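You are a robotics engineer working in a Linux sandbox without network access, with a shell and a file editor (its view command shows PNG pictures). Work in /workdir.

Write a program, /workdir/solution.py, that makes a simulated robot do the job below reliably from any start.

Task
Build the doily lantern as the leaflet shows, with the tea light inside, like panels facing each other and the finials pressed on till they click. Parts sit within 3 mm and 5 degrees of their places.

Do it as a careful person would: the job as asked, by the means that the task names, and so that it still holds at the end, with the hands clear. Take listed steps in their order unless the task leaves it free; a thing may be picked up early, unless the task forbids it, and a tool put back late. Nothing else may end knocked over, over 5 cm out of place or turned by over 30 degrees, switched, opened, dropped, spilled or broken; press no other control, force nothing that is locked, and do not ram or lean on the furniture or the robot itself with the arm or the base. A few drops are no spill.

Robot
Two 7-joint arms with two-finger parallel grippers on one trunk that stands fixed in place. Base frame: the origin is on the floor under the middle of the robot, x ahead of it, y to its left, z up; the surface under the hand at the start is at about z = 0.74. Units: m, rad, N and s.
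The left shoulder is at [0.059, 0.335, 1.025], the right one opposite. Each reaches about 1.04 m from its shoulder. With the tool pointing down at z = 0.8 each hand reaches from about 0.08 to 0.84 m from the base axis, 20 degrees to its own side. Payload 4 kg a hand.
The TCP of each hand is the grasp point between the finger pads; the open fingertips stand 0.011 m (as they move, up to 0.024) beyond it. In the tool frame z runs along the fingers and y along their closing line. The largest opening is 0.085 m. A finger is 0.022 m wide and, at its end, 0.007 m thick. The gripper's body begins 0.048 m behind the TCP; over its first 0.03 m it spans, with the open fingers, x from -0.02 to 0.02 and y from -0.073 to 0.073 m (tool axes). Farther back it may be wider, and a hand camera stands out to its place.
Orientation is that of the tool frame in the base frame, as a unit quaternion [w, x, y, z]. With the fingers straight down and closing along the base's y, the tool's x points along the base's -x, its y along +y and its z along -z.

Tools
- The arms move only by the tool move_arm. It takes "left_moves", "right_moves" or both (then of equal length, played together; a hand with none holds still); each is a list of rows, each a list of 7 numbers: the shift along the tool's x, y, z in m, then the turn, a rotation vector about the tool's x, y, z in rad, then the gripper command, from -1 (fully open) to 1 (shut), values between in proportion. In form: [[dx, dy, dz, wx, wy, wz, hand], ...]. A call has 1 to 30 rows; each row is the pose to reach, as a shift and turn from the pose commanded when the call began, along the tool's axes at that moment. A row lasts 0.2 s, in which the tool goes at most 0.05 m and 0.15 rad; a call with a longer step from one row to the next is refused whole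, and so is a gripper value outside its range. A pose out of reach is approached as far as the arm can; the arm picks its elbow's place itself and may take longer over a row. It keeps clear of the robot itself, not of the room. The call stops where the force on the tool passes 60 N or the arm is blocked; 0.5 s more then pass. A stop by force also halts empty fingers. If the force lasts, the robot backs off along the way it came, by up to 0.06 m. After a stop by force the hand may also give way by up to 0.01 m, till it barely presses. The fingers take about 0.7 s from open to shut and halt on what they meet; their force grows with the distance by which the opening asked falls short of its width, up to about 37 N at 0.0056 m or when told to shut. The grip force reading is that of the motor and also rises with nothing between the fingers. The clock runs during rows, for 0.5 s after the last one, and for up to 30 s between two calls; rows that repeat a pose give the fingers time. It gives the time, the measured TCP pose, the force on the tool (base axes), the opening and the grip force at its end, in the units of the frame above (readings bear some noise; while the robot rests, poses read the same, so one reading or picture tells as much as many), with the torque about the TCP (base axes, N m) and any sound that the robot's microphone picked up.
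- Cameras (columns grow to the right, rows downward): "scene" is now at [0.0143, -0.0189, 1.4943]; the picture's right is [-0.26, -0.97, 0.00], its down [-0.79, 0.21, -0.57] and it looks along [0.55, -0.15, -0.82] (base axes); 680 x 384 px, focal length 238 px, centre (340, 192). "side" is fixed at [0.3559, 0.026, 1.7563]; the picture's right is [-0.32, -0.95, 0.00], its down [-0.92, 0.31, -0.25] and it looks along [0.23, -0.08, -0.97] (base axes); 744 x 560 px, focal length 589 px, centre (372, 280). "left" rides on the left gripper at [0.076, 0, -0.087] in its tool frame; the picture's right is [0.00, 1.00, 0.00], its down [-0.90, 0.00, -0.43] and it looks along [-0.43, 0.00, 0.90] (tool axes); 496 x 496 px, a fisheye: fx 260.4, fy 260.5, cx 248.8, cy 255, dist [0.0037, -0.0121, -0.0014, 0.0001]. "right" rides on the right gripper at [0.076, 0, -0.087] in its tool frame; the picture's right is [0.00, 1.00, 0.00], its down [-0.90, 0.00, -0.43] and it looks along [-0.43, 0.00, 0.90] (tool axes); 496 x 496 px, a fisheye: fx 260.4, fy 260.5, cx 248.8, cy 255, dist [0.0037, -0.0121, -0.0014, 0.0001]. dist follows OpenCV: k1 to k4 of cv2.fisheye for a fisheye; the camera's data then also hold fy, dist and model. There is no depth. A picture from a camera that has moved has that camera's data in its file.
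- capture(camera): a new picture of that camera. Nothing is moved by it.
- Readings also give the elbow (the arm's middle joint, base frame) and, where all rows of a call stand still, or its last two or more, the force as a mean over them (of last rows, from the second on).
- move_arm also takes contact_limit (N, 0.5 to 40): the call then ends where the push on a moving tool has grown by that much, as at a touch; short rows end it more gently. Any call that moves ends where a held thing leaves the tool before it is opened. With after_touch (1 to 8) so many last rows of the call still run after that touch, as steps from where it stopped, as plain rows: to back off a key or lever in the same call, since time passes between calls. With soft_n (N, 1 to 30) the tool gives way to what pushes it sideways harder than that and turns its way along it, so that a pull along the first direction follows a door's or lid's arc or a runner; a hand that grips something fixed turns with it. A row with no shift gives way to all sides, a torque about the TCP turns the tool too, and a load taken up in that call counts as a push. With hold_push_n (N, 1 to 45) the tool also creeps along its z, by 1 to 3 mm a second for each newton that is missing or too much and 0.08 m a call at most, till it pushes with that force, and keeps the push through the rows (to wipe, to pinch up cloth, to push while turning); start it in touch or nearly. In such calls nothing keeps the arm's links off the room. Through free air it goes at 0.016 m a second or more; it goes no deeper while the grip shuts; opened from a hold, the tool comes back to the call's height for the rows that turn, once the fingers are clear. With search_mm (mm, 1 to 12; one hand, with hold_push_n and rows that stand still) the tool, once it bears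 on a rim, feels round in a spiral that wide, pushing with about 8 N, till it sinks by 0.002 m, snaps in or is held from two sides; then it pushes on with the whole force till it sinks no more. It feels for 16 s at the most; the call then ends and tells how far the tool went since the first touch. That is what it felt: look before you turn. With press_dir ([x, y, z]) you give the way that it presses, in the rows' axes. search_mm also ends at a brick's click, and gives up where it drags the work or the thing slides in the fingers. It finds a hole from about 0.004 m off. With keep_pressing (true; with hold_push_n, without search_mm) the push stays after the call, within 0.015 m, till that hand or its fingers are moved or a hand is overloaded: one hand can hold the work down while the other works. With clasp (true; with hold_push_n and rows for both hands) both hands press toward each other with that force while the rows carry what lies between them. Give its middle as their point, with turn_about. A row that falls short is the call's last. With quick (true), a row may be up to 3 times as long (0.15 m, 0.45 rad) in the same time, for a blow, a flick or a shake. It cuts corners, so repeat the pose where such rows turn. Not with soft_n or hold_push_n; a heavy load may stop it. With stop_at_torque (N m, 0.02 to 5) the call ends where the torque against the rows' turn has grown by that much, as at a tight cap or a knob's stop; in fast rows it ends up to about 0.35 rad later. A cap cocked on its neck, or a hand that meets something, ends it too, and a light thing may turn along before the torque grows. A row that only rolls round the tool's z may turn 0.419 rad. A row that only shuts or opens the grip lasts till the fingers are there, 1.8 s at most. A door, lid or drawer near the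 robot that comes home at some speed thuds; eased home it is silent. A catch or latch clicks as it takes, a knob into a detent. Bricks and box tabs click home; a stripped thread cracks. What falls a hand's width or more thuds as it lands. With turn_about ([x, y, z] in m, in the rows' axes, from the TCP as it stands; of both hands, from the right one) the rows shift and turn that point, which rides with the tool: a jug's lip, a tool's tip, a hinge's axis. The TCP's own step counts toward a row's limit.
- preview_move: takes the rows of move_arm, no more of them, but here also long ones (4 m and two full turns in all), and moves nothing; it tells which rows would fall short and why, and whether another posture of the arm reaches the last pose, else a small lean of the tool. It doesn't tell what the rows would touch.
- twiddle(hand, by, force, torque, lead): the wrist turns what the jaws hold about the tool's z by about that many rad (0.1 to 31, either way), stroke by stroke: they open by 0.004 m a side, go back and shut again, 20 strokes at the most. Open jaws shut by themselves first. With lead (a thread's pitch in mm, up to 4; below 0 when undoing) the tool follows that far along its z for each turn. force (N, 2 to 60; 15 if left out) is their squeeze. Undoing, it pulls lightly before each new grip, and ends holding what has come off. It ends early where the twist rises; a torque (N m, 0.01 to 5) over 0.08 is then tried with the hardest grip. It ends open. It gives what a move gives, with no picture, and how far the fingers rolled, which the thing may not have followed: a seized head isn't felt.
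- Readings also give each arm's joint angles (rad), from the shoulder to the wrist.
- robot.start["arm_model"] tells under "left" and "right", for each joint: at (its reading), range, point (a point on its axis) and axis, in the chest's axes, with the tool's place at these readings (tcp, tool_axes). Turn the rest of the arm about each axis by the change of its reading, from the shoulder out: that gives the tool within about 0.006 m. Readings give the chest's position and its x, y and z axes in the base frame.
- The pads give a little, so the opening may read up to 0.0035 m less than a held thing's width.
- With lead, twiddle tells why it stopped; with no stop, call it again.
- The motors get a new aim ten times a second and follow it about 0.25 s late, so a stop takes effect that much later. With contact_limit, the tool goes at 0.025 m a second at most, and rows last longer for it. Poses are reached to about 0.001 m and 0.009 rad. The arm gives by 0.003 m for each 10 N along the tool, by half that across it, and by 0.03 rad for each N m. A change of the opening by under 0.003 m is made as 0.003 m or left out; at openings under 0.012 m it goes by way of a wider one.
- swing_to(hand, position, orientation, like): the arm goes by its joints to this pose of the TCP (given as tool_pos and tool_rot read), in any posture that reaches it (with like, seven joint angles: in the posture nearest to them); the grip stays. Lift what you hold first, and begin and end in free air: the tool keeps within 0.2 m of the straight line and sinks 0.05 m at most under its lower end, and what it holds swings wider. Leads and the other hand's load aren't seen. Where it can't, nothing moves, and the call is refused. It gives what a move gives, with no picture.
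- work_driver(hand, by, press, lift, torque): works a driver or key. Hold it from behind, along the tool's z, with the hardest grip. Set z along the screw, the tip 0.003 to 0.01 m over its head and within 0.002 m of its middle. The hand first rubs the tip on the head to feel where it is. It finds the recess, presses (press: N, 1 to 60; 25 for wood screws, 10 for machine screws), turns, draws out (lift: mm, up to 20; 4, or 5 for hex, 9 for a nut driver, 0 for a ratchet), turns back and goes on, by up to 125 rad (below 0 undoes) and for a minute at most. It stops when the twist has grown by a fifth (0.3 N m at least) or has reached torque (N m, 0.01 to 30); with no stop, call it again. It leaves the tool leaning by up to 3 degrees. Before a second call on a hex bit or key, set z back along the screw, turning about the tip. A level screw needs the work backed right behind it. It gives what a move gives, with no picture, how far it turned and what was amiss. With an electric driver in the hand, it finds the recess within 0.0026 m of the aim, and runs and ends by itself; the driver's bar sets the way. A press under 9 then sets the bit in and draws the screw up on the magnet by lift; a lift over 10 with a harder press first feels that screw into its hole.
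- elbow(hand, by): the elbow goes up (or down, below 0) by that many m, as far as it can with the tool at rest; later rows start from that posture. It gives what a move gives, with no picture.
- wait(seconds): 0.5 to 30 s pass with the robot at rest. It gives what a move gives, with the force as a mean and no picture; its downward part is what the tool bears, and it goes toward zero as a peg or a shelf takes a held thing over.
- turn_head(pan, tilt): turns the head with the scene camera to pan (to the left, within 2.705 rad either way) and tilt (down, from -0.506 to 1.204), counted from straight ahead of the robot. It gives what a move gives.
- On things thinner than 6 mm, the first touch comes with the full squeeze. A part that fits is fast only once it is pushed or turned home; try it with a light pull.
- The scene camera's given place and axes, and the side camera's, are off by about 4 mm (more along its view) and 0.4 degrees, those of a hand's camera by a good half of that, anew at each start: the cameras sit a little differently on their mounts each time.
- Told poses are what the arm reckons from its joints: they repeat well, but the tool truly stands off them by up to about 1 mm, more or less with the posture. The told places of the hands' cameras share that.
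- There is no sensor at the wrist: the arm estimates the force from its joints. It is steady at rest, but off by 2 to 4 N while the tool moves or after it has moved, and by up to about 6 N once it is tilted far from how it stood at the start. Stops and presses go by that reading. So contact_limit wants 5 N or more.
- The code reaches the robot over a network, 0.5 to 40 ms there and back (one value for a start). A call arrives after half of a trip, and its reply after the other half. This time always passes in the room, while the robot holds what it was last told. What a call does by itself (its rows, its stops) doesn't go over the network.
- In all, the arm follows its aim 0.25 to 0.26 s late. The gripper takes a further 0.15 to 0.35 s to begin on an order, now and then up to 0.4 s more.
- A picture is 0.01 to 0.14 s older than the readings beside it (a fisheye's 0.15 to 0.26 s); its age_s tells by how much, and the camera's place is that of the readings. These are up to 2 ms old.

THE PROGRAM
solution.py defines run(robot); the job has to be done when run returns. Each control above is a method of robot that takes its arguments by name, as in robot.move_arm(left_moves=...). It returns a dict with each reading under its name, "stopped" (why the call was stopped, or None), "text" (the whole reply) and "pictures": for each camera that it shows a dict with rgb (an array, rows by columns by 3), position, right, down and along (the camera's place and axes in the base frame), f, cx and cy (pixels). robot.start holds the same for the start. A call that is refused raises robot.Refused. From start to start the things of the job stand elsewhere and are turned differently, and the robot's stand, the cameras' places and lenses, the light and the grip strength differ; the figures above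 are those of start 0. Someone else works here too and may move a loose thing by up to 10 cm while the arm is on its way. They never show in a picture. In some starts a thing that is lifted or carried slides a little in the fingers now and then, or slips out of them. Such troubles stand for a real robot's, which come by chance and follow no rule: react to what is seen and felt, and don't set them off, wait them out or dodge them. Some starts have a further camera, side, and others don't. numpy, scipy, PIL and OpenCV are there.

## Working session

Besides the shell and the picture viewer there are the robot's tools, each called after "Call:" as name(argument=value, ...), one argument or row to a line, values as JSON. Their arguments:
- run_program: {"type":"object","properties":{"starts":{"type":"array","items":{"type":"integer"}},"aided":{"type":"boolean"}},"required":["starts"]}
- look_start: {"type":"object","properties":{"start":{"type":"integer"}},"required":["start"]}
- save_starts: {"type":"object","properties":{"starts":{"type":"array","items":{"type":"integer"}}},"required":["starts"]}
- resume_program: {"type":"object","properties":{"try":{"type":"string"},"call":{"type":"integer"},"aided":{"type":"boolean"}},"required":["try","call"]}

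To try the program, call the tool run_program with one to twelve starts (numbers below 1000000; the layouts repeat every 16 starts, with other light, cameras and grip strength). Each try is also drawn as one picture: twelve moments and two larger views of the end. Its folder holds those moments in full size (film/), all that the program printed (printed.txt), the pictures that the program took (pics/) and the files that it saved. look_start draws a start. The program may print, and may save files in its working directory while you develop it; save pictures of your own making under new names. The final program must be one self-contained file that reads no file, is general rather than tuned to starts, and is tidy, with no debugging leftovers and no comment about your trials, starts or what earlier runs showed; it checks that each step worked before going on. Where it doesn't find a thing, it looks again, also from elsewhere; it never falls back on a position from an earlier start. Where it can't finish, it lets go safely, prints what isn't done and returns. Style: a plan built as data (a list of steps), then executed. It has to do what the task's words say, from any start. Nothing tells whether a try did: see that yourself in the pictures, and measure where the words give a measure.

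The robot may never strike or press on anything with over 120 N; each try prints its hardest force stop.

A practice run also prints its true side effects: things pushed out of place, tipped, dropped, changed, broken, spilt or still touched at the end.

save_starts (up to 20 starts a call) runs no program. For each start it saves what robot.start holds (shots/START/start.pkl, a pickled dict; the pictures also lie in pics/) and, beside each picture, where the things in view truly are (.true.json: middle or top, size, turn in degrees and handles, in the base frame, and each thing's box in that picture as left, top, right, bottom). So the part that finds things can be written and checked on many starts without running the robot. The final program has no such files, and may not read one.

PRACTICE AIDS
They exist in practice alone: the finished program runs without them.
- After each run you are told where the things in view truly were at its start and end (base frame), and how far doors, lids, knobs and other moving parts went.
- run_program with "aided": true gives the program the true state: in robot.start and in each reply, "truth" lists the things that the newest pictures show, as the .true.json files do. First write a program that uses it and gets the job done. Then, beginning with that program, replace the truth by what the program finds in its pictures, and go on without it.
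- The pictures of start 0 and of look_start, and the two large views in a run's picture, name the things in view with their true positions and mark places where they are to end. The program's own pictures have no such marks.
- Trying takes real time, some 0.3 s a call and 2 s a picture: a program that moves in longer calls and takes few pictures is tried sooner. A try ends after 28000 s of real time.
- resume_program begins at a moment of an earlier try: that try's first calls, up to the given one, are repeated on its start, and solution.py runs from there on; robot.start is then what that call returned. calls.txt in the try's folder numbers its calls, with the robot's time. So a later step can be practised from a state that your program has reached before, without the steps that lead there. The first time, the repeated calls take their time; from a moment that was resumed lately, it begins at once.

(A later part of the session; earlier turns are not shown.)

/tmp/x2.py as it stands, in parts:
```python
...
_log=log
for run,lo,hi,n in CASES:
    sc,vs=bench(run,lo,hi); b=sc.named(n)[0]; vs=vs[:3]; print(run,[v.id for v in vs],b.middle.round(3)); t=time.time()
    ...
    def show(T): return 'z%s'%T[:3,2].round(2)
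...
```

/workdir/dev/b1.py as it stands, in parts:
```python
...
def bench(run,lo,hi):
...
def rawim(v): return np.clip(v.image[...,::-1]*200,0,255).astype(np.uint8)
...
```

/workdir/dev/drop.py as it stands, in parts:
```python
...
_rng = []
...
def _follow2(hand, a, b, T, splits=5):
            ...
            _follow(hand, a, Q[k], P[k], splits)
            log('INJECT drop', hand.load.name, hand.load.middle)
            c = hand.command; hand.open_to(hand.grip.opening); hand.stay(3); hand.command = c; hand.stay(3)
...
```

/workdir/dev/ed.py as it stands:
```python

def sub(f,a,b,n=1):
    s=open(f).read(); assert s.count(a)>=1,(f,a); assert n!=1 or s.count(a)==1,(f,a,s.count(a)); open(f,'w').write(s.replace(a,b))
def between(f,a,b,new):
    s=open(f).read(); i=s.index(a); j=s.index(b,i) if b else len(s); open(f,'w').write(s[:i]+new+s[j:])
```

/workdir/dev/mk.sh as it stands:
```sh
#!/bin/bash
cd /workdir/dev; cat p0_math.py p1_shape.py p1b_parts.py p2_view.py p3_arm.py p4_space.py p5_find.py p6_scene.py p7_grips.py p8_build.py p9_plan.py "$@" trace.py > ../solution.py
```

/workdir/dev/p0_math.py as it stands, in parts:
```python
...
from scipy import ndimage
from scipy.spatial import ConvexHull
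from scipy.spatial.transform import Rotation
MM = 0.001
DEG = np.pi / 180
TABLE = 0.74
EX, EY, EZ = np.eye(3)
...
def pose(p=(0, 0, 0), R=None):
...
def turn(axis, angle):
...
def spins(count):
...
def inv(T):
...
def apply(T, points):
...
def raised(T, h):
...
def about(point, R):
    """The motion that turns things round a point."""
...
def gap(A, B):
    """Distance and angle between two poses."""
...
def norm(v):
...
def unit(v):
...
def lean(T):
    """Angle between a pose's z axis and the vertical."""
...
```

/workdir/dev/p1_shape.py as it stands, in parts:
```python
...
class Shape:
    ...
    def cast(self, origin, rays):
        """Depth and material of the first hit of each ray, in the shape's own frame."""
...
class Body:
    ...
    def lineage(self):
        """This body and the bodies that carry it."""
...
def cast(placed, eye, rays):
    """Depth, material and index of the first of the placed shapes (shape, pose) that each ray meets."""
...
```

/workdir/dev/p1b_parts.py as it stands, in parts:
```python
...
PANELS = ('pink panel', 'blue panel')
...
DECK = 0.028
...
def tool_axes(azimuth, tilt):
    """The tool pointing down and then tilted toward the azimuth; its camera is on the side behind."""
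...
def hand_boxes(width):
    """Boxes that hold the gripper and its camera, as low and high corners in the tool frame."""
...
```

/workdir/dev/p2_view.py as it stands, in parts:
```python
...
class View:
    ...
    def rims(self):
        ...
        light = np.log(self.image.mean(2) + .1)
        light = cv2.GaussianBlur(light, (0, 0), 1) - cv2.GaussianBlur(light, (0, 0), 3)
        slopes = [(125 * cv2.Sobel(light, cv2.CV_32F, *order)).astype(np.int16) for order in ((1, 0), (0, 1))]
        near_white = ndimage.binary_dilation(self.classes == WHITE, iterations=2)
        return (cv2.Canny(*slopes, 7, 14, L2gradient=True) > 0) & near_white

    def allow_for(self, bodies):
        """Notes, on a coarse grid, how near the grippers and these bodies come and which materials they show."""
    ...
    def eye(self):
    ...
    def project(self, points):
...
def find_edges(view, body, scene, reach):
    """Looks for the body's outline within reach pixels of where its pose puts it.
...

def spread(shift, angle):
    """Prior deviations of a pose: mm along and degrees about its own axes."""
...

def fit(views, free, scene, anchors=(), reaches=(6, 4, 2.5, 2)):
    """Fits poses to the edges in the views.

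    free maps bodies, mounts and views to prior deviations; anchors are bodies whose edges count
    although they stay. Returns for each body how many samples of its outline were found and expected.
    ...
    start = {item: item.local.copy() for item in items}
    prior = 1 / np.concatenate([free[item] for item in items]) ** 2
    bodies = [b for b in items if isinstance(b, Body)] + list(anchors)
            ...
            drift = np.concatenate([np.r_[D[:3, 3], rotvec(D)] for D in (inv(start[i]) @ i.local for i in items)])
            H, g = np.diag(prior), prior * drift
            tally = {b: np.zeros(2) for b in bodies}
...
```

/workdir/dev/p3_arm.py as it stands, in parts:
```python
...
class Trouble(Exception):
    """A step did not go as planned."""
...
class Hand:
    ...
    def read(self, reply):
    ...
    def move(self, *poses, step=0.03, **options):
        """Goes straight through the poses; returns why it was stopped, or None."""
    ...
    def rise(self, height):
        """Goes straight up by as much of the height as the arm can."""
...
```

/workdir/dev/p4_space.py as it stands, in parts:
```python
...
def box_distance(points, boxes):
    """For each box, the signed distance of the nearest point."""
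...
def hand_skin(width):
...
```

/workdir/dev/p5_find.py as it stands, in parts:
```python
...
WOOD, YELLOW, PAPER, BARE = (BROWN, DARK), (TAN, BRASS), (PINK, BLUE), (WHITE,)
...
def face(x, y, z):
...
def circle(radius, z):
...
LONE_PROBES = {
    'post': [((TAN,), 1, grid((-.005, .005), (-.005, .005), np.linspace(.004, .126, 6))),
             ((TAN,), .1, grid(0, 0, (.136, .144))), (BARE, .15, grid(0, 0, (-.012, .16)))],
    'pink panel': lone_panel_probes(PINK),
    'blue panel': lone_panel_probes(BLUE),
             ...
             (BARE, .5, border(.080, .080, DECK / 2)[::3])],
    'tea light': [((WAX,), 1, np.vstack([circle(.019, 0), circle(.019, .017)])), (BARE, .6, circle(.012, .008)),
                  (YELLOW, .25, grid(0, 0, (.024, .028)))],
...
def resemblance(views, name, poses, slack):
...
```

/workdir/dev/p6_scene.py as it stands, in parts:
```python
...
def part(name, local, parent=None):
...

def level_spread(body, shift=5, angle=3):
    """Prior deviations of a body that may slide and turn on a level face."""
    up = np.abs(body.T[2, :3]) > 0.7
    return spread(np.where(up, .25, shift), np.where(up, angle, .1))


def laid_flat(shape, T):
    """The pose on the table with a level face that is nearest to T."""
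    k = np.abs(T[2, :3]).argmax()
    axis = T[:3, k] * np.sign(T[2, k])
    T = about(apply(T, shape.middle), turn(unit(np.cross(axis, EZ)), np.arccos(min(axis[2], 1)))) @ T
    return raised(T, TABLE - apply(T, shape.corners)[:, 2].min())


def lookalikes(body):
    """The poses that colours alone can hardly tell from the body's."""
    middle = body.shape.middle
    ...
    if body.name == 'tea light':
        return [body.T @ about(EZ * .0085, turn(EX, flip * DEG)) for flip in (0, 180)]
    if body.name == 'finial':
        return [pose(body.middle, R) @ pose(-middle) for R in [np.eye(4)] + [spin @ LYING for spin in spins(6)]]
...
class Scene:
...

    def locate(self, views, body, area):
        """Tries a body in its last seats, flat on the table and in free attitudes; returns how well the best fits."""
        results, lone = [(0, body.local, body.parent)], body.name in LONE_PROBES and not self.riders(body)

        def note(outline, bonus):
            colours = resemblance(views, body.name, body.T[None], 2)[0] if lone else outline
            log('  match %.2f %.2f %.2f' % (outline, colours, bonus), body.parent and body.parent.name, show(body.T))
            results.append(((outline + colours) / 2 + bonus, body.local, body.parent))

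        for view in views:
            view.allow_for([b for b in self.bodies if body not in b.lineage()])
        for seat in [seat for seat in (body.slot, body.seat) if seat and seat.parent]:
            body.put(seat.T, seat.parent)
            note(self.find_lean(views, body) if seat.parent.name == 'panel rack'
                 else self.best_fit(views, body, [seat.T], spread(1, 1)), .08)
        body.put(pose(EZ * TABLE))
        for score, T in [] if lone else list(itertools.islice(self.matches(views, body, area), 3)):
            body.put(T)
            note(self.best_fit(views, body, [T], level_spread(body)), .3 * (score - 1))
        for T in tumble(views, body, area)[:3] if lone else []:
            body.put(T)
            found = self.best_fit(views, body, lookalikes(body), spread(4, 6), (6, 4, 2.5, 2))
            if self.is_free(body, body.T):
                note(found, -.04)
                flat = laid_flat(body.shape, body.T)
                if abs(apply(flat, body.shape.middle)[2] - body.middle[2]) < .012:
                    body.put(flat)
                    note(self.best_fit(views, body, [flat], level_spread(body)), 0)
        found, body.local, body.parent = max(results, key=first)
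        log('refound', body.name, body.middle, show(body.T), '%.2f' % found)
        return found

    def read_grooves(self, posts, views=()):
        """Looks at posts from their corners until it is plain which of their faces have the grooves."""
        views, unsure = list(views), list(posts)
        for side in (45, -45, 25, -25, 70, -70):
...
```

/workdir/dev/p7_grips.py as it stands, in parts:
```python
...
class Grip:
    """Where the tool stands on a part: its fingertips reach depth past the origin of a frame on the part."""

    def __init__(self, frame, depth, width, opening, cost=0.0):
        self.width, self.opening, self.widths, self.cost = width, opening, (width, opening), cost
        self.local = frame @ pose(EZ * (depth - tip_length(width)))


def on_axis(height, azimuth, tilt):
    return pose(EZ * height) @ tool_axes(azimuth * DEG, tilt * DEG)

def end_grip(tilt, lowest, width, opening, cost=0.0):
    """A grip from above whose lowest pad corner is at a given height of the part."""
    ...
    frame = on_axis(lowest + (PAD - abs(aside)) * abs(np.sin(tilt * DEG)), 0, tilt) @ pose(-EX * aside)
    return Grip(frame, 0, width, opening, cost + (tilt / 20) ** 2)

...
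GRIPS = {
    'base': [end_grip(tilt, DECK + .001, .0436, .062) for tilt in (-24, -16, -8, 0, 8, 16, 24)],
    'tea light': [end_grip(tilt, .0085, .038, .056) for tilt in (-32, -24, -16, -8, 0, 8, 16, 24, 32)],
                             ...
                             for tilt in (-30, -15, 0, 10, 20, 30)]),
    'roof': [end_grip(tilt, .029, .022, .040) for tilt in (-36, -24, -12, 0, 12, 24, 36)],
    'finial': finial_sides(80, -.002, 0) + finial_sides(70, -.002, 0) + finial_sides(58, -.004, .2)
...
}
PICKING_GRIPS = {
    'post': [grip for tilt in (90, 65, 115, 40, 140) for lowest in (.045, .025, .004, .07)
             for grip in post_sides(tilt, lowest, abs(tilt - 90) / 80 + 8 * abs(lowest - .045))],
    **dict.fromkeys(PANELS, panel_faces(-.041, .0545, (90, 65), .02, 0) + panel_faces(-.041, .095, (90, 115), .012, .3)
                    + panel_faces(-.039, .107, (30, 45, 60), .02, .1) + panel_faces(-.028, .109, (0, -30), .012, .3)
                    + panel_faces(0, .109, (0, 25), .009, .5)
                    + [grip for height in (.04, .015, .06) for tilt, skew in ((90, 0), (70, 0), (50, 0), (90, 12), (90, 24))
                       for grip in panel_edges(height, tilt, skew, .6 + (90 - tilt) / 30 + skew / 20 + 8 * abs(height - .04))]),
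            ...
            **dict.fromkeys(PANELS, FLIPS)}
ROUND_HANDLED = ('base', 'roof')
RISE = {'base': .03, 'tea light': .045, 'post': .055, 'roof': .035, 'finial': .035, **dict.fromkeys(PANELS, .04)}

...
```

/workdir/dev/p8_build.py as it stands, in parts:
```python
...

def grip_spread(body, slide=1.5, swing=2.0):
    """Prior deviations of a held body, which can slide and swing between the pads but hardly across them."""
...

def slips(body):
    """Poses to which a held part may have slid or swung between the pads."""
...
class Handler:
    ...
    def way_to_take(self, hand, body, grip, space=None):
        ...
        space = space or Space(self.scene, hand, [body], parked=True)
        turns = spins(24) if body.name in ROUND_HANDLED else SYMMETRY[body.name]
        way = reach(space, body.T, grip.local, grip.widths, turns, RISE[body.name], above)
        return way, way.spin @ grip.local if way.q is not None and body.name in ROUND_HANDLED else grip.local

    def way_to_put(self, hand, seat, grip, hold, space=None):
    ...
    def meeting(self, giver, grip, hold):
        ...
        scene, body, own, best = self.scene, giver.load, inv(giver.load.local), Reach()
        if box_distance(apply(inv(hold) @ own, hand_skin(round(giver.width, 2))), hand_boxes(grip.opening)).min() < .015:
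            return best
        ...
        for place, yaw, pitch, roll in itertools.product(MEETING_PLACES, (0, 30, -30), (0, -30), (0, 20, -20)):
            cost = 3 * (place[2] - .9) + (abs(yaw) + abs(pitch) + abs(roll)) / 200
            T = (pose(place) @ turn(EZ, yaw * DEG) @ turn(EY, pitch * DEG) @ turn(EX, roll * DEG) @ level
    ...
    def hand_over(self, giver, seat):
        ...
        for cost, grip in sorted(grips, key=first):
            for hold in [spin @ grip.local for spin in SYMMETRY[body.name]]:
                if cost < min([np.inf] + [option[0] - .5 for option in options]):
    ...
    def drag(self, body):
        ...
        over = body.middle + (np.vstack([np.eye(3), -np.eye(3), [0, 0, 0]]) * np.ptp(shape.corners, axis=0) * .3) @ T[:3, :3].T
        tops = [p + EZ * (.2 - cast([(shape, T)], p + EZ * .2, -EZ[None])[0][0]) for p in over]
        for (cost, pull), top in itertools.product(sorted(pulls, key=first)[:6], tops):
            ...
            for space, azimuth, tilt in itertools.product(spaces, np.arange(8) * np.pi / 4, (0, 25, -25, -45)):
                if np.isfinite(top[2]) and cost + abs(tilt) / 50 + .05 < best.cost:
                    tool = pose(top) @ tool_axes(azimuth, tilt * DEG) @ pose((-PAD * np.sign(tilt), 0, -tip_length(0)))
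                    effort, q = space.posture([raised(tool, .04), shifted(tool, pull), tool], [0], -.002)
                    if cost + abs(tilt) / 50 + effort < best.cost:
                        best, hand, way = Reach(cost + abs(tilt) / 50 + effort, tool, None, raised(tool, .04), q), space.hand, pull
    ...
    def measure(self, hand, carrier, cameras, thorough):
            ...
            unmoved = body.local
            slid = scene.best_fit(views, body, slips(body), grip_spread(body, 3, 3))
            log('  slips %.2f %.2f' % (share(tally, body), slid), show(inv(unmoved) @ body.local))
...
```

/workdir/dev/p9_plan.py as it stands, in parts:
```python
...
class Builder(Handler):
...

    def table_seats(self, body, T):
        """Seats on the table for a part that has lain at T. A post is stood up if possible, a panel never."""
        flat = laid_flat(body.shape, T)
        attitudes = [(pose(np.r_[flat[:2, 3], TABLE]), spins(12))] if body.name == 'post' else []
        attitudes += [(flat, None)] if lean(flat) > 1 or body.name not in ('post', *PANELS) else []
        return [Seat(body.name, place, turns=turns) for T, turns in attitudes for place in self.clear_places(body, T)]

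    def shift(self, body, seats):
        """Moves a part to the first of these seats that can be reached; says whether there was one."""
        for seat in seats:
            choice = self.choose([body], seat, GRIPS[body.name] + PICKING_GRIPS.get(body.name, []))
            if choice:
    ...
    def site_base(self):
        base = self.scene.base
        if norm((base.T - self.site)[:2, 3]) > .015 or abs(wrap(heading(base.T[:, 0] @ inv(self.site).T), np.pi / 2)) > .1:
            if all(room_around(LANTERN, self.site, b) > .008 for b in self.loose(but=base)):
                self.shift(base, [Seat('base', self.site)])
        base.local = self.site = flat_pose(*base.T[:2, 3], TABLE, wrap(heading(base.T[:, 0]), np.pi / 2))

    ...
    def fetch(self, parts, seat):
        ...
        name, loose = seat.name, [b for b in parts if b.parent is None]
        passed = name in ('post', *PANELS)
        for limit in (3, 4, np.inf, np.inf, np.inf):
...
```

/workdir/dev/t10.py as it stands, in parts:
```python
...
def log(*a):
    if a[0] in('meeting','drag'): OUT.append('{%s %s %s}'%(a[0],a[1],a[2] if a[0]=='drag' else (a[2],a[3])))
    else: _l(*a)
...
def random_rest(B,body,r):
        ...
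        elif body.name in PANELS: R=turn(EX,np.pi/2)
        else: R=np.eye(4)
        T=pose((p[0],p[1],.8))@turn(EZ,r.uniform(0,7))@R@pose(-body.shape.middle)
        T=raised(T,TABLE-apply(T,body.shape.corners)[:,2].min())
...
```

```bash
cd /workdir/dev; python - <<'E'
exec(open('ed.py').read())
between('p2_view.py','def spread(shift, angle):','def fit(','''def spread(shift, angle, T=np.eye(4)):
    """The stiffness that holds a pose T to so many mm along and degrees about the axes from which T is counted."""
    deviations = np.concatenate([np.broadcast_to(shift, 3) * MM, np.broadcast_to(angle, 3) * DEG])
    root = block_diag(T[:3, :3], T[:3, :3]) / deviations[:, None]
    return root.T @ root


''')
sub('p2_view.py',"free maps bodies, mounts and views to prior deviations;","free maps bodies, mounts and views to their spread;")
sub('p2_view.py',"prior = 1 / np.concatenate([free[item] for item in items]) ** 2","prior = block_diag(*free.values())")
sub('p2_view.py',"H, g = np.diag(prior), prior * drift","H, g = prior, prior @ drift")
sub('p0_math.py',"from scipy.spatial import ConvexHull","from scipy.linalg import block_diag\nfrom scipy.spatial import ConvexHull")
between('p6_scene.py','def level_spread(','def lookalikes(','''def level_spread(body, shift=5, angle=3):
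    """The spread of a body that may slide and turn on a level face."""
    return spread((shift, shift, .25), (.1, .1, angle), body.T)


def at_rest(shape, T):
    """The pose near T in which a part would rest on the bare table."""
    faces = ConvexHull(shape.corners - shape.middle).equations
    normals = faces[:, :3] @ T[:3, :3].T
    angles = np.arccos(np.clip(-normals[:, 2], -1, 1))
    k = np.argmin(-faces[:, 3] / shape.radius + .1 * angles + 5 * np.maximum(angles - 20 * DEG, 0))
    T = about(apply(T, shape.middle), turn(unit(np.cross(EZ, normals[k])), angles[k])) @ T
    return raised(T, TABLE - apply(T, shape.corners)[:, 2].min())


''')
for f in ('p6_scene.py','p8_build.py','p9_plan.py'):
    s=open(f).read().replace('laid_flat','at_rest'); open(f,'w').write(s)
between('p8_build.py','def grip_spread(','def slips(','''def grip_spread(body, slide=1.9, swing=2.6):
    """The spread of a held body, which can slide and swing between the pads but hardly across them."""
    return spread((slide, .4, slide), (.6, swing, .6), body.local)


''')
sub('p8_build.py',"grip_spread(body, 3, 3)","grip_spread(body, 3.4, 3.6)")
between('p6_scene.py','    def locate(','    def read_grooves(','''    def locate(self, views, body, area):
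        """Tries a body in its last seats, on the table and in free attitudes; returns how well the best fits."""
        results, lone = [(0, body.local, body.parent)], body.name in LONE_PROBES and not self.riders(body)

        def rating(outline, bonus):
            colours = resemblance(views, body.name, body.T[None], 2)[0] if lone else outline
            log('  match %.2f %.2f %.2f' % (outline, colours, bonus), body.parent and body.parent.name, show(body.T))
            free = body.parent or self.is_free(body, body.T)
            return (outline + colours) / 2 + bonus if free else 0, body.local, body.parent

        def flat_rating(T, bonus):
            body.put(T)
            return rating(self.best_fit(views, body, [T], level_spread(body)), bonus)

        for view in views:
            view.allow_for([b for b in self.bodies if body not in b.lineage()])
        for seat in [seat for seat in (body.slot, body.seat) if seat and seat.parent]:
            body.put(seat.T, seat.parent)
            results.append(rating(self.find_lean(views, body) if seat.parent.name == 'panel rack'
                                  else self.best_fit(views, body, [seat.T], spread(1, 1)), .08))
        body.put(pose(EZ * TABLE))
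        for score, T in [] if lone else list(itertools.islice(self.matches(views, body, area), 3)):
            results.append(flat_rating(T, .3 * (score - 1)))
        for T in tumble(views, body, area)[:3] if lone else []:
            body.put(T)
            results.append(max((rating(self.best_fit(views, body, [guess], spread(4, 6), (6, 4, 2.5, 2)), -.04)
                                for guess in lookalikes(body)), key=first))
            rest, middle = at_rest(body.shape, results[-1][1]), body.shape.middle
            if norm(apply(rest, middle) - apply(results[-1][1], middle)) < .012:
                results.append(flat_rating(rest, 0))
        found, body.local, body.parent = max(results, key=first)
        log('refound', body.name, body.middle, show(body.T), '%.2f' % found)
        return found

''')
E
sed -i 's/^for run,lo,hi,n in CASES:/def show(T): return "z%s"%T[:3,2].round(2)\n_log=log; log=lambda *a: _log(*a) if a[0]=="refound" else None\nfor run,lo,hi,n in CASES:/' /tmp/x.py; export OMP_NUM_THREADS=1; python /tmp/x2.py > /tmp/a.txt & python /tmp/x.py > /tmp/b.txt; wait; cat /tmp/a.txt /tmp/b.txt | paste - - - | cut -c1-200
```

```text
021_start0 [197, 200, 204] [ 0.425 -0.063  0.822]	refound tea light [ 0.3789 -0.0219  0.753 ] z[ 0.26  0.69 -0.68] 0.60	1.7s
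021_start3 [197, 200, 203] [ 0.527 -0.19   0.825]	refound tea light [ 0.5559 -0.135   0.7589] z[-0.97  0.26  0.  ] 0.72	1.2s
021_start3 [611, 612, 617] [ 0.527 -0.19   0.825]	refound tea light [ 0.5583 -0.1411  0.7654] z[-0.98  0.21 -0.02] 0.52	1.4s
021_start4 [86, 90, 93] [ 0.545 -0.014  0.824]	refound tea light [ 0.5366 -0.0194  0.7911] z[-0.19  0.02  0.98] 0.65	1.4s
021_start5 [112, 115, 118] [ 0.457 -0.04   0.827]	refound tea light [ 0.4631 -0.0352  0.789 ] z[-0.01 -0.02  1.  ] 0.68	1.4s
021_start11 [81, 85, 88] [ 0.444 -0.06   0.83 ]	refound tea light [ 0.4442 -0.0591  0.7948] z[-0.    0.02  1.  ] 0.56	1.6s
021_start10 [74, 78, 82] [0.556 0.006 0.936]	refound base [0.5804 0.0195 0.7682] z[ 0.06 -0.15  0.99] 0.85	3.8s
021_start0 [172, 176, 180] [ 0.396 -0.053  0.808]	refound tea light [ 0.3978 -0.0467  0.7587] z[ 0. -0.  1.] 0.80	1.0s
021_start13 [67, 71, 75] [ 0.481 -0.13   0.813]	refound tea light [ 0.4793 -0.1283  0.7602] z[0.   0.05 1.  ] 0.68	1.4s
021_start13 [100, 104, 108] [ 0.461 -0.069  0.823]	refound tea light [ 0.4171 -0.1897  0.7586] z[-0.  0.  1.] 0.84	1.5s
021_start3 [157, 160, 164] [ 0.505 -0.133  0.796]	refound base [ 0.5046 -0.135   0.7583] z[-0. -0.  1.] 0.95	3.5s
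019_start20 3 [0.6953 0.2717 0.8755]	refound post [0.6883 0.3446 0.76  ] z[-0.09  0.98 -0.2 ] 0.89	3.4s
019_start21 3 [0.5215 0.0811 0.9312]	refound blue panel [ 0.5673 -0.0863  0.754 ] z[-0.47  0.88 -0.01] 0.77	3.9s
019_start23 3 [ 0.5608 -0.0189  0.9706]	refound pink panel [ 0.6674 -0.0747  0.7811] z[ 0.83 -0.56  0.  ] 0.66	4.3s
013_start7 3 [0.5613 0.0731 0.9097]	refound blue panel [0.4156 0.0842 0.7419] z[ 0.99 -0.13  0.  ] 0.96	3.7s
013_start6 4 [ 0.3271 -0.3902  1.0411]	refound post [ 0.3941 -0.2817  0.749 ] z[ 0.63  0.77 -0.  ] 0.82	2.0s
019_start22 2 [ 0.749  -0.1905  0.9486]	refound finial [ 0.6587 -0.2528  0.7479] z[ 0.68 -0.72 -0.13] 0.96	0.6s
019_start22 3 [ 0.6582 -0.2516  0.7666]	refound finial [ 0.6622 -0.2448  0.7477] z[ 0.72 -0.69 -0.13] 0.97	1.0s
019_start22 3 [ 0.3647 -0.0308  0.8952]	refound finial [ 0.5006 -0.136   0.7478] z[ 0.69 -0.71 -0.13] 0.91	1.4s
```

```bash
cd /workdir/dev; python - <<'E'
exec(open('ed.py').read())
between('p6_scene.py',"    faces = ConvexHull(shape.corners - shape.middle).equations","    T = about(apply(T, shape.middle), turn(","""    hull = ConvexHull(shape.corners - shape.middle)
    cones = hull.points[hull.simplices]
    centre = np.average(cones.sum(1) / 4, 0, np.abs(np.linalg.det(cones)))
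    normals, heights = hull.equations[:, :3] @ T[:3, :3].T, -hull.equations @ np.r_[centre, 1]
    angles = np.arccos(np.clip(-normals[:, 2], -1, 1))
    k = np.argmin(heights / shape.radius + .02 * angles + 5 * np.maximum(angles - 20 * DEG, 0))
""")
E
sed -n 1,40p dbg.py | head -40; cat > /tmp/y.py <<'E'
exec(open('/workdir/dev/b1.py').read())
rows=[]
for run,lo,hi in (('021_start0',194,230),('021_start11',78,110),('021_start3',194,230)):
    sc,vs=bench(run,lo,hi); b=sc.named('tea light')[0]; vs=vs[:5]
    def show(T): return 'z%s p%s'%(T[:3,2].round(2),T[:3,3].round(4))
    sc.locate(vs,b,np.clip(b.middle[:2]+np.array([[-.25],[.25]]),*DROP_AREA)); r=[]
    for v in vs:
        c=v.project(b.middle); h=int(.04*260/norm(v.eye-b.middle)); x0,y0=np.clip((c-h).astype(int),0,None); k=240/(2*h)
        im=rawim(v).copy(); im[v.rims]=(im[v.rims]*.7+np.array([70,0,0])).astype(np.uint8); im=np.pad(im,((0,99),(0,99),(0,0)))
        im=cv2.resize(im[y0:y0+2*h,x0:x0+2*h],(240,240),interpolation=cv2.INTER_NEAREST)
        loc,n,t,w=find_edges(v,b,sc.bodies,2.5)
        for p,q,ww in zip(v.project(apply(b.T,loc)),t,w):
            cv2.circle(im,tuple(((p-(x0,y0)+.5)*k).astype(int)),1,(0,0,255),-1)
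            if ww>.1: cv2.circle(im,tuple(((q-(x0,y0)+.5)*k).astype(int)),1,(0,200,0),-1)
        r.append(im)
    rows.append(np.hstack(r))
cv2.imwrite('/tmp/o.png',np.vstack(rows))
E
OMP_NUM_THREADS=1 python /tmp/y.py
```

```text
import pickle
def tool_of(rd,h):
    q=rd[h+'_tool_rot']; return pose(rd[h+'_tool_pos'],Rotation.from_quat([q[1],q[2],q[3],q[0]]).as_matrix())
def load_view(f,mounts):
    p=pickle.load(open(f,'rb')); rd=p['reading']
    if 'left_tool_rot' not in rd:
        v=View(p['cam'],p,mounts[p['cam']],{},{}); v.name=p['name']
        v.tools={p['cam']:v.told@inv(pose((.0758,0,-.0874),rotation(EY*-25.5*DEG)@rotation(EZ*90*DEG)))}; v.widths={p['cam']:.085}; return v
    v=View(p['cam'],p,mounts[p['cam']],{h:tool_of(rd,h) for h in('left','right')},{h:rd[h+'_width'] for h in('left','right')}); v.name=p['name']; v.rd=rd
    return v
def overlay(v,bodies,scene=(),sc=4,pad=12,crop=None,raw=False,found=True):
    scn=list(scene)+[b for b in bodies if b not in scene]
    px=np.vstack([v.project(apply(b.seen_at(v),b.shape.corners)) for b in bodies])
    lo=np.clip(px.min(0)-pad,0,v.size-2).astype(int); hi=np.clip(px.max(0)+pad,lo+2,v.size).astype(int)
    if crop is not None: lo=np.array(crop[:2]); hi=np.array(crop[2:])
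    im=cv2.resize(np.clip(v.image[lo[1]:hi[1],lo[0]:hi[0],::-1]*200,0,255).astype(np.uint8),None,fx=sc,fy=sc,interpolation=cv2.INTER_CUBIC)
    if not raw:
      for b in bodies:
        loc,n,t,w=find_edges(v,b,scn,2)
        P=v.project(apply(b.seen_at(v),loc))
        for p,tt,ww in zip(P,t,w):
            ok=ww>0.1 and norm(p-tt)<1
            cv2.circle(im,tuple((((p-lo+.5)*sc-.5)*16).astype(int)),16,(0,255,0) if ok else (0,0,255),-1,cv2.LINE_AA,4)
    return im
def sheet(ims,out,W=1500):
    rows=[];cur=[];x=0
    for i in ims:
        i=i[:,:W]
        if x+i.shape[1]>W: rows.append(cur);cur=[];x=0
        cur.append(i);x+=i.shape[1]
    rows.append(cur)
    M=np.zeros((sum(max(i.shape[0] for i in r) for r in rows),max(sum(i.shape[1] for i in r) for r in rows),3),np.uint8);y=0
    for r in rows:
        x=0
        for i in r: M[y:y+i.shape[0],x:x+i.shape[1]]=i;x+=i.shape[1]
        y+=max(i.shape[0] for i in r)
    cv2.imwrite(out,M)
def show(T): return '%s mm rot %s'%((T[:3,3]*1000).round(2),(rotvec(T)/DEG).round(2))
np.set_printoptions(precision=4,suppress=True,linewidth=200)

  match 0.77 0.53 -0.04 None z[-0.45  0.55 -0.7 ] p[ 0.3807 -0.0334  0.7667]
  match 0.62 0.50 -0.04 None z[ 0.45 -0.55  0.7 ] p[ 0.3731 -0.024   0.7548]
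  match 0.75 0.57 0.00 None z[-0.45  0.58 -0.68] p[ 0.3807 -0.0337  0.7656]
  match 0.58 0.48 -0.04 None z[0.39 0.38 0.83] p[ 0.3739 -0.0313  0.7521]
  match 0.70 0.41 -0.04 None z[-0.38 -0.38 -0.84] p[ 0.3805 -0.0247  0.7664]
  match 0.57 0.42 0.00 None z[-0.51 -0.53 -0.68] p[ 0.3826 -0.0225  0.7654]
  match 0.66 0.41 -0.04 None z[ 0.26 -0.01 -0.97] p[ 0.375  -0.0291  0.7701]
  match 0.58 0.45 -0.04 None z[-0.25  0.03  0.97] p[ 0.3793 -0.0292  0.7533]
  match 0.49 0.40 0.00 None z[ 0. -0. -1.] p[ 0.3792 -0.0301  0.7769]
refound tea light [ 0.3724 -0.0229  0.7531] z[-0.45  0.58 -0.68] p[ 0.3807 -0.0337  0.7656] 0.66
  match 0.86 0.46 -0.04 None z[-0. -0.  1.] p[ 0.4442 -0.059   0.7756]
  match 0.89 0.22 -0.04 None z[ 0.   -0.01 -1.  ] p[ 0.4441 -0.059   0.7926]
  match 0.50 0.13 -0.04 None z[-0.77  0.02  0.64] p[0.2622 0.1544 0.7628]
  match 0.46 -0.06 -0.04 None z[ 0.8  -0.04 -0.59] p[0.249  0.1545 0.7717]
  match 0.50 0.19 -0.04 None z[-0.99  0.04  0.12] p[0.2689 0.0032 0.764 ]
  match 0.40 0.01 -0.04 None z[ 1.   -0.   -0.09] p[0.2523 0.0036 0.7658]
  match 0.39 0.17 0.00 None z[-1.    0.02  0.  ] p[0.2674 0.003  0.759 ]
refound tea light [ 0.4441 -0.0591  0.7941] z[-0. -0.  1.] p[ 0.4442 -0.059   0.7756] 0.62
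  match 0.63 0.74 -0.04 None z[-0.97  0.25 -0.02] p[ 0.5746 -0.1393  0.7593]
  match 0.61 0.48 -0.04 None z[ 0.97 -0.25 -0.04] p[ 0.5573 -0.135   0.7596]
  match 0.62 0.71 0.00 None z[-0.97  0.25 -0.  ] p[ 0.5744 -0.1392  0.759 ]
refound tea light [ 0.5565 -0.1346  0.759 ] z[-0.97  0.25 -0.  ] p[ 0.5744 -0.1392  0.759 ] 0.67
```

View /tmp/o.png

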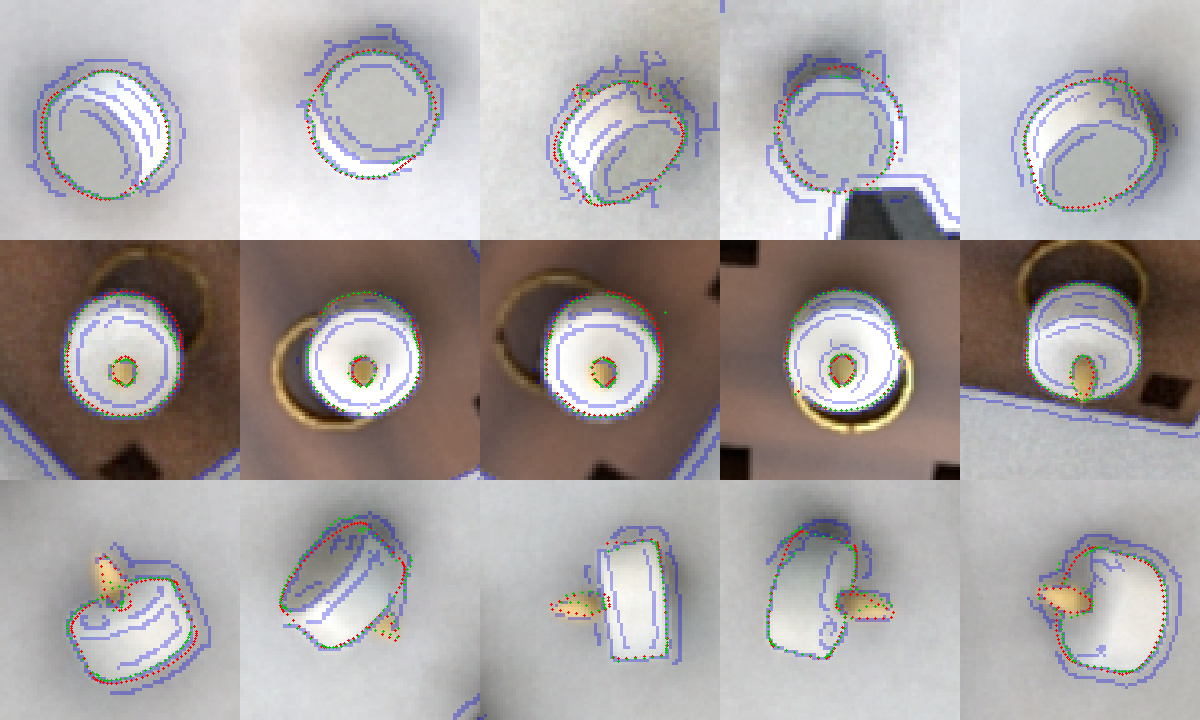

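```bash
cd /workdir/dev; python - <<'E'
exec(open('ed.py').read())
between('p2_view.py',"        light = cv2.GaussianBlur(light, (0, 0), 1) - ","        near_white =","""        fine, coarse = [np.stack(np.gradient(cv2.GaussianBlur(light, (0, 0), blur))[::-1], -1) for blur in (1, 3)]
        slopes = np.moveaxis(1000 * unit(fine) * np.maximum(norm(fine) - norm(coarse), 0)[..., None], -1, 0)
""")
sub('p2_view.py',"cv2.Canny(*slopes, 7, 14,","cv2.Canny(*slopes.astype(np.int16, order='C'), 6, 12,")
sub('p6_scene.py',"        return [body.T @ about(EZ * .0085, turn(EX, flip * DEG)) for flip in (0, 180)]\n",
"""        attitudes = [body.T, np.eye(4)] + [spin @ turn(EY, tilt * DEG) for spin in spins(6) for tilt in (90, 135)]
        return [pose(apply(body.T, EZ * .0085), R) @ pose(-EZ * .0085) for R in attitudes]
""")
# grips
sub('p7_grips.py','''    """Where the tool stands on a part: its fingertips reach depth past the origin of a frame on the part."""

    def __init__(self, frame, depth, width, opening, cost=0.0):
        self.width, self.opening, self.widths, self.cost = width, opening, (width, opening), cost
''','''    """Where the tool stands on a part: its fingertips reach depth past the origin of a frame on the part.

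    A grip on a round handle has turns about the part's axis at which it holds as well.
    """

    def __init__(self, frame, depth, width, opening, cost=0.0, turns=()):
        self.width, self.opening, self.widths, self.cost, self.turns = width, opening, (width, opening), cost, turns
''')
sub('p7_grips.py',"def end_grip(tilt, lowest, width, opening, cost=0.0):","def end_grip(tilt, lowest, width, opening, cost=0.0, turns=()):")
sub('p7_grips.py',"cost + (tilt / 20) ** 2)","cost + (tilt / 20) ** 2, turns)")
sub('p7_grips.py',"end_grip(tilt, DECK + .001, .0436, .062)","end_grip(tilt, DECK + .001, .0436, .062, turns=spins(24))")
sub('p7_grips.py',"end_grip(tilt, .029, .022, .040)","end_grip(tilt, .029, .022, .040, turns=spins(24))")
sub('p7_grips.py',"ROUND_HANDLED = ('base', 'roof')\n","")
sub('p7_grips.py',"""PICKING_GRIPS = {
""","""PICKING_GRIPS = {
    'base': [],
    'tea light': [Grip(on_axis(.0075, 0, sign * tilt), .007, .038, .056, abs(tilt - 135) / 100)
                  for tilt in (95, 115, 135, 155) for sign in (1, -1)],
    'roof': [Grip(pose((-.064, y, .0035)) @ turn(EX, side * DEG) @ tool_axes(0, (90 + tilt) * DEG), .02, .007, .026,
                  abs(tilt) / 60 + 8 * abs(y)) for y in (0, -.035, .035) for tilt in (0, -30, 30) for side in (90, -90)],
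""")
sub('p7_grips.py',"else .7\n","else .87\n")
sub('p8_build.py',"""        turns = spins(24) if body.name in ROUND_HANDLED else SYMMETRY[body.name]
        way = reach(space, body.T, grip.local, grip.widths, turns, RISE[body.name], above)
        return way, way.spin @ grip.local if way.q is not None and body.name in ROUND_HANDLED else grip.local
""","""        way = reach(space, body.T, grip.local, grip.widths, grip.turns or SYMMETRY[body.name], RISE[body.name], above)
        return way, way.spin @ grip.local if way.q is not None and grip.turns else grip.local
""")
sub('p8_build.py',"for spin in SYMMETRY[body.name]]:","for spin in grip.turns or SYMMETRY[body.name]]:")
sub('p8_build.py',"hand_boxes(grip.opening)).min() < .015:","hand_boxes(grip.opening)).min() < .011:")
sub('p9_plan.py',"GRIPS[body.name] + PICKING_GRIPS.get(body.name, [])","GRIPS[body.name] + PICKING_GRIPS[body.name]")
sub('p9_plan.py',"passed = name in ('post', *PANELS)","passed = name != 'finial'")
between('p9_plan.py',"        if norm((base.T - self.site)[:2, 3]) > .015 or","        base.local = self.site =","""        distance, angle = min((gap(base.T @ spin, self.site) for spin in SYMMETRY['base']), key=lambda g: g[1])
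        if distance > .015 or angle > .1 or lean(base.T) > DEG:
            roomy = all(room_around(LANTERN, self.site, b) > .008 for b in self.loose(but=base))
            if not (roomy and self.shift(base, [Seat('base', self.site)])) and lean(base.T) > DEG:
                self.drag(base)
                raise Trouble('the base does not lie flat')
""")
between('p9_plan.py','    def table_seats(','    def shift(','''    def table_seats(self, body, T):
        """Seats on the table for a part that has lain at T. A post is stood up if possible, a panel never."""
        rest = at_rest(body.shape, T)
        attitudes = [(pose(np.r_[rest[:2, 3], TABLE]), spins(12))] if body.name == 'post' else []
        attitudes += [(rest, None)] if lean(rest) > 1 or body.name not in ('post', *PANELS) else []
        return [Seat(body.name, place, turns=turns) for T, turns in attitudes for place in self.clear_places(body, T)]

''')
sub('t10.py',"        else: R=np.eye(4)\n","        elif body.name=='roof': R=turn(EX,146*DEG)\n        else: R=turn(EY,[90,134][r.integers(2)]*DEG)\n")
sub('t10.py',"OUT.append('{%s %s %s}'%(a[0],a[1],a[2] if a[0]=='drag' else (a[2],a[3])))","OUT.append('{%s %s %s}'%(a[0],a[1],a[2] if a[0]=='drag' else '%s=%s'%(a[2],a[3])))")
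E
export OMP_NUM_THREADS=1; (python /tmp/x2.py | paste - - - | cut -c1-150; python t10.py roof 0 1 2 3 4 5 6 7) > /tmp/a.txt 2>&1 & python t10.py tea 0 1 2 3 4 5 6 7 8 9 > /tmp/b.txt 2>&1; wait; cut -c1-200 /tmp/a.txt /tmp/b.txt
```

```text
021_start0 [197, 200, 204] [ 0.425 -0.063  0.822]	refound tea light [ 0.3723 -0.0227  0.753 ] z[-0.47  0.57 -0.68] 0.63	3.9s
021_start3 [197, 200, 203] [ 0.527 -0.19   0.825]	refound tea light [ 0.5559 -0.1351  0.7589] z[-0.97  0.25  0.  ] 0.66	3.0s
021_start3 [611, 612, 617] [ 0.527 -0.19   0.825]	refound tea light [ 0.5566 -0.1359  0.759 ] z[-0.97  0.23 -0.  ] 0.53	3.4s
021_start4 [86, 90, 93] [ 0.545 -0.014  0.824]	refound tea light [ 0.5366 -0.0194  0.7915] z[-0.21  0.02  0.98] 0.62	4.4s
021_start5 [112, 115, 118] [ 0.457 -0.04   0.827]	refound tea light [ 0.4632 -0.0352  0.7889] z[-0.01 -0.02  1.  ] 0.62	4.0s
021_start11 [81, 85, 88] [ 0.444 -0.06   0.83 ]	refound tea light [ 0.4442 -0.0592  0.7952] z[0.01 0.01 1.  ] 0.50	4.1s
021_start10 [74, 78, 82] [0.556 0.006 0.936]	refound base [0.5804 0.0195 0.7682] z[ 0.06 -0.15  0.99] 0.85	3.5s
021_start0 [172, 176, 180] [ 0.396 -0.053  0.808]	refound tea light [ 0.3979 -0.0467  0.7587] z[ 0. -0.  1.] 0.77	1.9s
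021_start13 [67, 71, 75] [ 0.481 -0.13   0.813]	refound tea light [ 0.4792 -0.1283  0.7601] z[0.02 0.07 1.  ] 0.63	2.1s
021_start13 [100, 104, 108] [ 0.461 -0.069  0.823]	refound tea light [ 0.4171 -0.1897  0.7586] z[0. 0. 1.] 0.78	3.9s
021_start3 [157, 160, 164] [ 0.505 -0.133  0.796]	refound base [ 0.5046 -0.135   0.7583] z[-0. -0.  1.] 0.95	4.0s
0 roof 0 [ 0.52 -0.34] room 11 6s ro:-=3 ro:r3=0.83 {meeting left 3=0.43}
1 roof 0 [ 0.6  -0.22] room 22 2s ro:-=3 ro:l11=1.19 {meeting right 3=0.38}
2 roof 0 [0.66 0.03] room 22 8s ro:-=3 ro:-=3 ro:-=4 ro:-=4 {drag left [-0.0354 -0.0354  0.    ]} ro:-=inf ro:l15=0.99 {meeting right 3=0.33}
3 roof 0 [ 0.69 -0.21] room 34 2s ro:-=3 ro:r4=0.62 {meeting left 3=0.49}
4 roof 0 [ 0.48 -0.2 ] room 17 3s ro:-=3 ro:r0=0.06 {meeting left 3=0.35}
5 roof 0 [ 0.51 -0.22] room 20 2s ro:-=3 ro:r0=0.95 {meeting left 3=0.33}
6 roof 0 [ 0.65 -0.34] room 59 3s ro:-=3 ro:r3=0.9 {meeting left 3=0.2}
7 roof 0 [ 0.64 -0.21] room 12 2s ro:-=3 ro:r0=0.07 {meeting left 5=2.31}
0 tea light 0 [ 0.47 -0.01] room 19 3s te:-=3 te:l0=0.67 <TROUBLE the tea light cannot be passed to the other hand> FAIL
1 tea light 0 [ 0.57 -0.12] room 27 4s te:-=3 te:r0=0.45 <TROUBLE the tea light cannot be passed to the other hand> FAIL
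2 tea light 0 [ 0.55 -0.21] room 40 6s te:-=3 te:r5=0.26 {meeting left 4=0.62}
3 tea light 0 [ 0.56 -0.35] room 109 3s te:-=3 te:r2=0.41 <TROUBLE the tea light cannot be passed to the other hand> FAIL
4 tea light 0 [ 0.53 -0.13] room 16 6s te:-=3 te:-=3 te:-=4 te:-=4 {drag right [-0.0191 -0.0462  0.    ]} te:-=inf te:r5=0.08 {meeting left 4=0.61}
5 tea light 0 [0.49 0.08] room 58 4s te:-=3 te:l1=0.5 <TROUBLE the tea light cannot be passed to the other hand> FAIL
6 tea light 0 [ 0.55 -0.31] room 10 3s te:-=3 te:r2=0.31 <TROUBLE the tea light cannot be passed to the other hand> FAIL
7 tea light 0 [ 0.36 -0.32] room 36 2s te:-=3 te:r3=0.52 <TROUBLE the tea light cannot be passed to the other hand> FAIL
8 tea light 0 [ 0.59 -0.13] room 10 5s te:-=3 te:-=3 te:-=4 te:-=4 {drag right [-0.   -0.05  0.  ]} te:-=inf te:r4=0.04 {meeting left 4=0.56}
9 tea light 0 [ 0.52 -0.26] room 11 7s te:-=3 te:-=3 te:-=4 te:-=4 {drag right [0.0831 0.0344 0.    ]} te:-=inf te:r5=0.05 {meeting left 4=0.98}
```

```bash
cd /workdir/dev; cat > /tmp/y.py <<'E'
exec(open('/workdir/dev/g2.py').read())
for i,g in enumerate(PICKING_GRIPS['tea light']):
    print(i,[round(1000*max(box_distance(apply(inv(s@t.local)@g.local,hand_skin(.04)),hand_boxes(t.opening)).min() for s in spins(24))) for t in GRIPS['tea light']])
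E
python /tmp/y.py
```

```text
0 [4, 7, 7, 8, 8, 8, 7, 7, 4]
1 [4, 7, 7, 8, 8, 8, 7, 7, 4]
2 [10, 9, 8, 8, 9, 8, 8, 9, 10]
3 [10, 9, 8, 8, 9, 8, 8, 9, 10]
4 [16, 16, 15, 13, 12, 13, 15, 16, 16]
5 [16, 16, 15, 13, 12, 13, 15, 16, 16]
6 [19, 20, 18, 18, 18, 18, 18, 20, 19]
7 [19, 20, 18, 18, 18, 18, 18, 20, 19]
```

```bash
cd /workdir/dev; python - <<'E'
exec(open('ed.py').read())
sub('p8_build.py',"""        if box_distance(apply(inv(hold) @ own, hand_skin(round(giver.width, 2))), hand_boxes(grip.opening)).min() < .011:
            return best
""","""        apart = box_distance(apply(inv(hold) @ own, hand_skin(round(giver.width, 2))), hand_boxes(grip.opening)).min()
        if apart < .007:
            return best
""")
sub('p8_build.py',"cost = 3 * (place[2] - .9) + (abs(yaw)","cost = 200 * max(.015 - apart, 0) + 3 * (place[2] - .9) + (abs(yaw)")
sub('p7_grips.py',"abs(tilt - 135) / 100)","abs(tilt - 140) / 30)")
sub('p5_find.py',"(BARE, .6, circle(.012, .008))","(BARE, 1.2, circle(.012, .008))")
E
cat > e9.py <<'E'

DROPS = {'tea light': 3}
PLAN = PLAN[:6] + PLAN[-1:]
TRIES = 6
E
./mk.sh e9.py drop.py; export OMP_NUM_THREADS=1; python t10.py tea 0 1 3 5 > /tmp/a.txt 2>&1 & python t10.py tea 6 7 9 11 > /tmp/b.txt 2>&1; wait; cut -c1-200 /tmp/a.txt /tmp/b.txt
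```

```text
0 tea light 0 [ 0.47 -0.01] room 19 10s te:-=3 te:l0=1.77 {meeting right 4=2.09}
1 tea light 0 [ 0.57 -0.12] room 27 11s te:-=3 te:r2=1.1 {meeting left 4=1.73}
3 tea light 0 [ 0.56 -0.35] room 109 10s te:-=3 te:r2=1.04 {meeting left 4=1.91}
5 tea light 0 [0.49 0.08] room 58 12s te:-=3 te:l1=1.6 {meeting right 4=2.05}
6 tea light 0 [ 0.55 -0.31] room 10 29s te:-=3 te:r5=0.82 {meeting left 5=1.11}
7 tea light 0 [ 0.36 -0.32] room 36 13s te:-=3 te:r4=1.06 {meeting left 3=1.79}
9 tea light 0 [ 0.52 -0.26] room 11 26s te:-=3 te:-=3 te:-=4 te:-=4 {drag right [0.0831 0.0344 0.    ]} te:-=inf te:r5=0.21 {meeting left 5=1.34}
p8_build:197: RuntimeWarning: invalid value encountered in multiply
11 tea light 0 [ 0.6  -0.21] room 2 25s te:-=3 te:-=3 te:-=4 te:-=4 {drag right [-0.09  0.    0.  ]} te:-=inf te:l5=0.75 {meeting right 3=1.05}
```

```bash
cd /workdir/dev; python - <<'E'
exec(open('ed.py').read())
sub('p8_build.py',"tops = [p + EZ * (.2 - cast([(shape, T)], p + EZ * .2, -EZ[None])[0][0]) for p in over]","""depths = [cast([(shape, T)], p + EZ * .2, -EZ[None])[0][0] for p in over]
        tops = [p + EZ * (.2 - depth) for p, depth in zip(over, depths) if depth < 1]""")
sub('p8_build.py',"if np.isfinite(top[2]) and cost + abs(tilt)","if cost + abs(tilt)")
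sub('drop.py',"            log('INJECT drop'","""            if globals().get('FLIP') and hand.load.name in FLIP:
                hand.rise(.05); hand.move(about(hand.aim[:3, 3], turn(hand.aim[:3, 1], _rng[0].choice([-.5, .7]))) @ hand.aim)
            log('INJECT drop'""")
E
cat > e9.py <<'E'

DROPS = {'tea light': 3}
FLIP = ('tea light',)
PLAN = PLAN[:6] + PLAN[-1:]
TRIES = 6
E
./mk.sh e9.py drop.py
```

```text
(no output)
```

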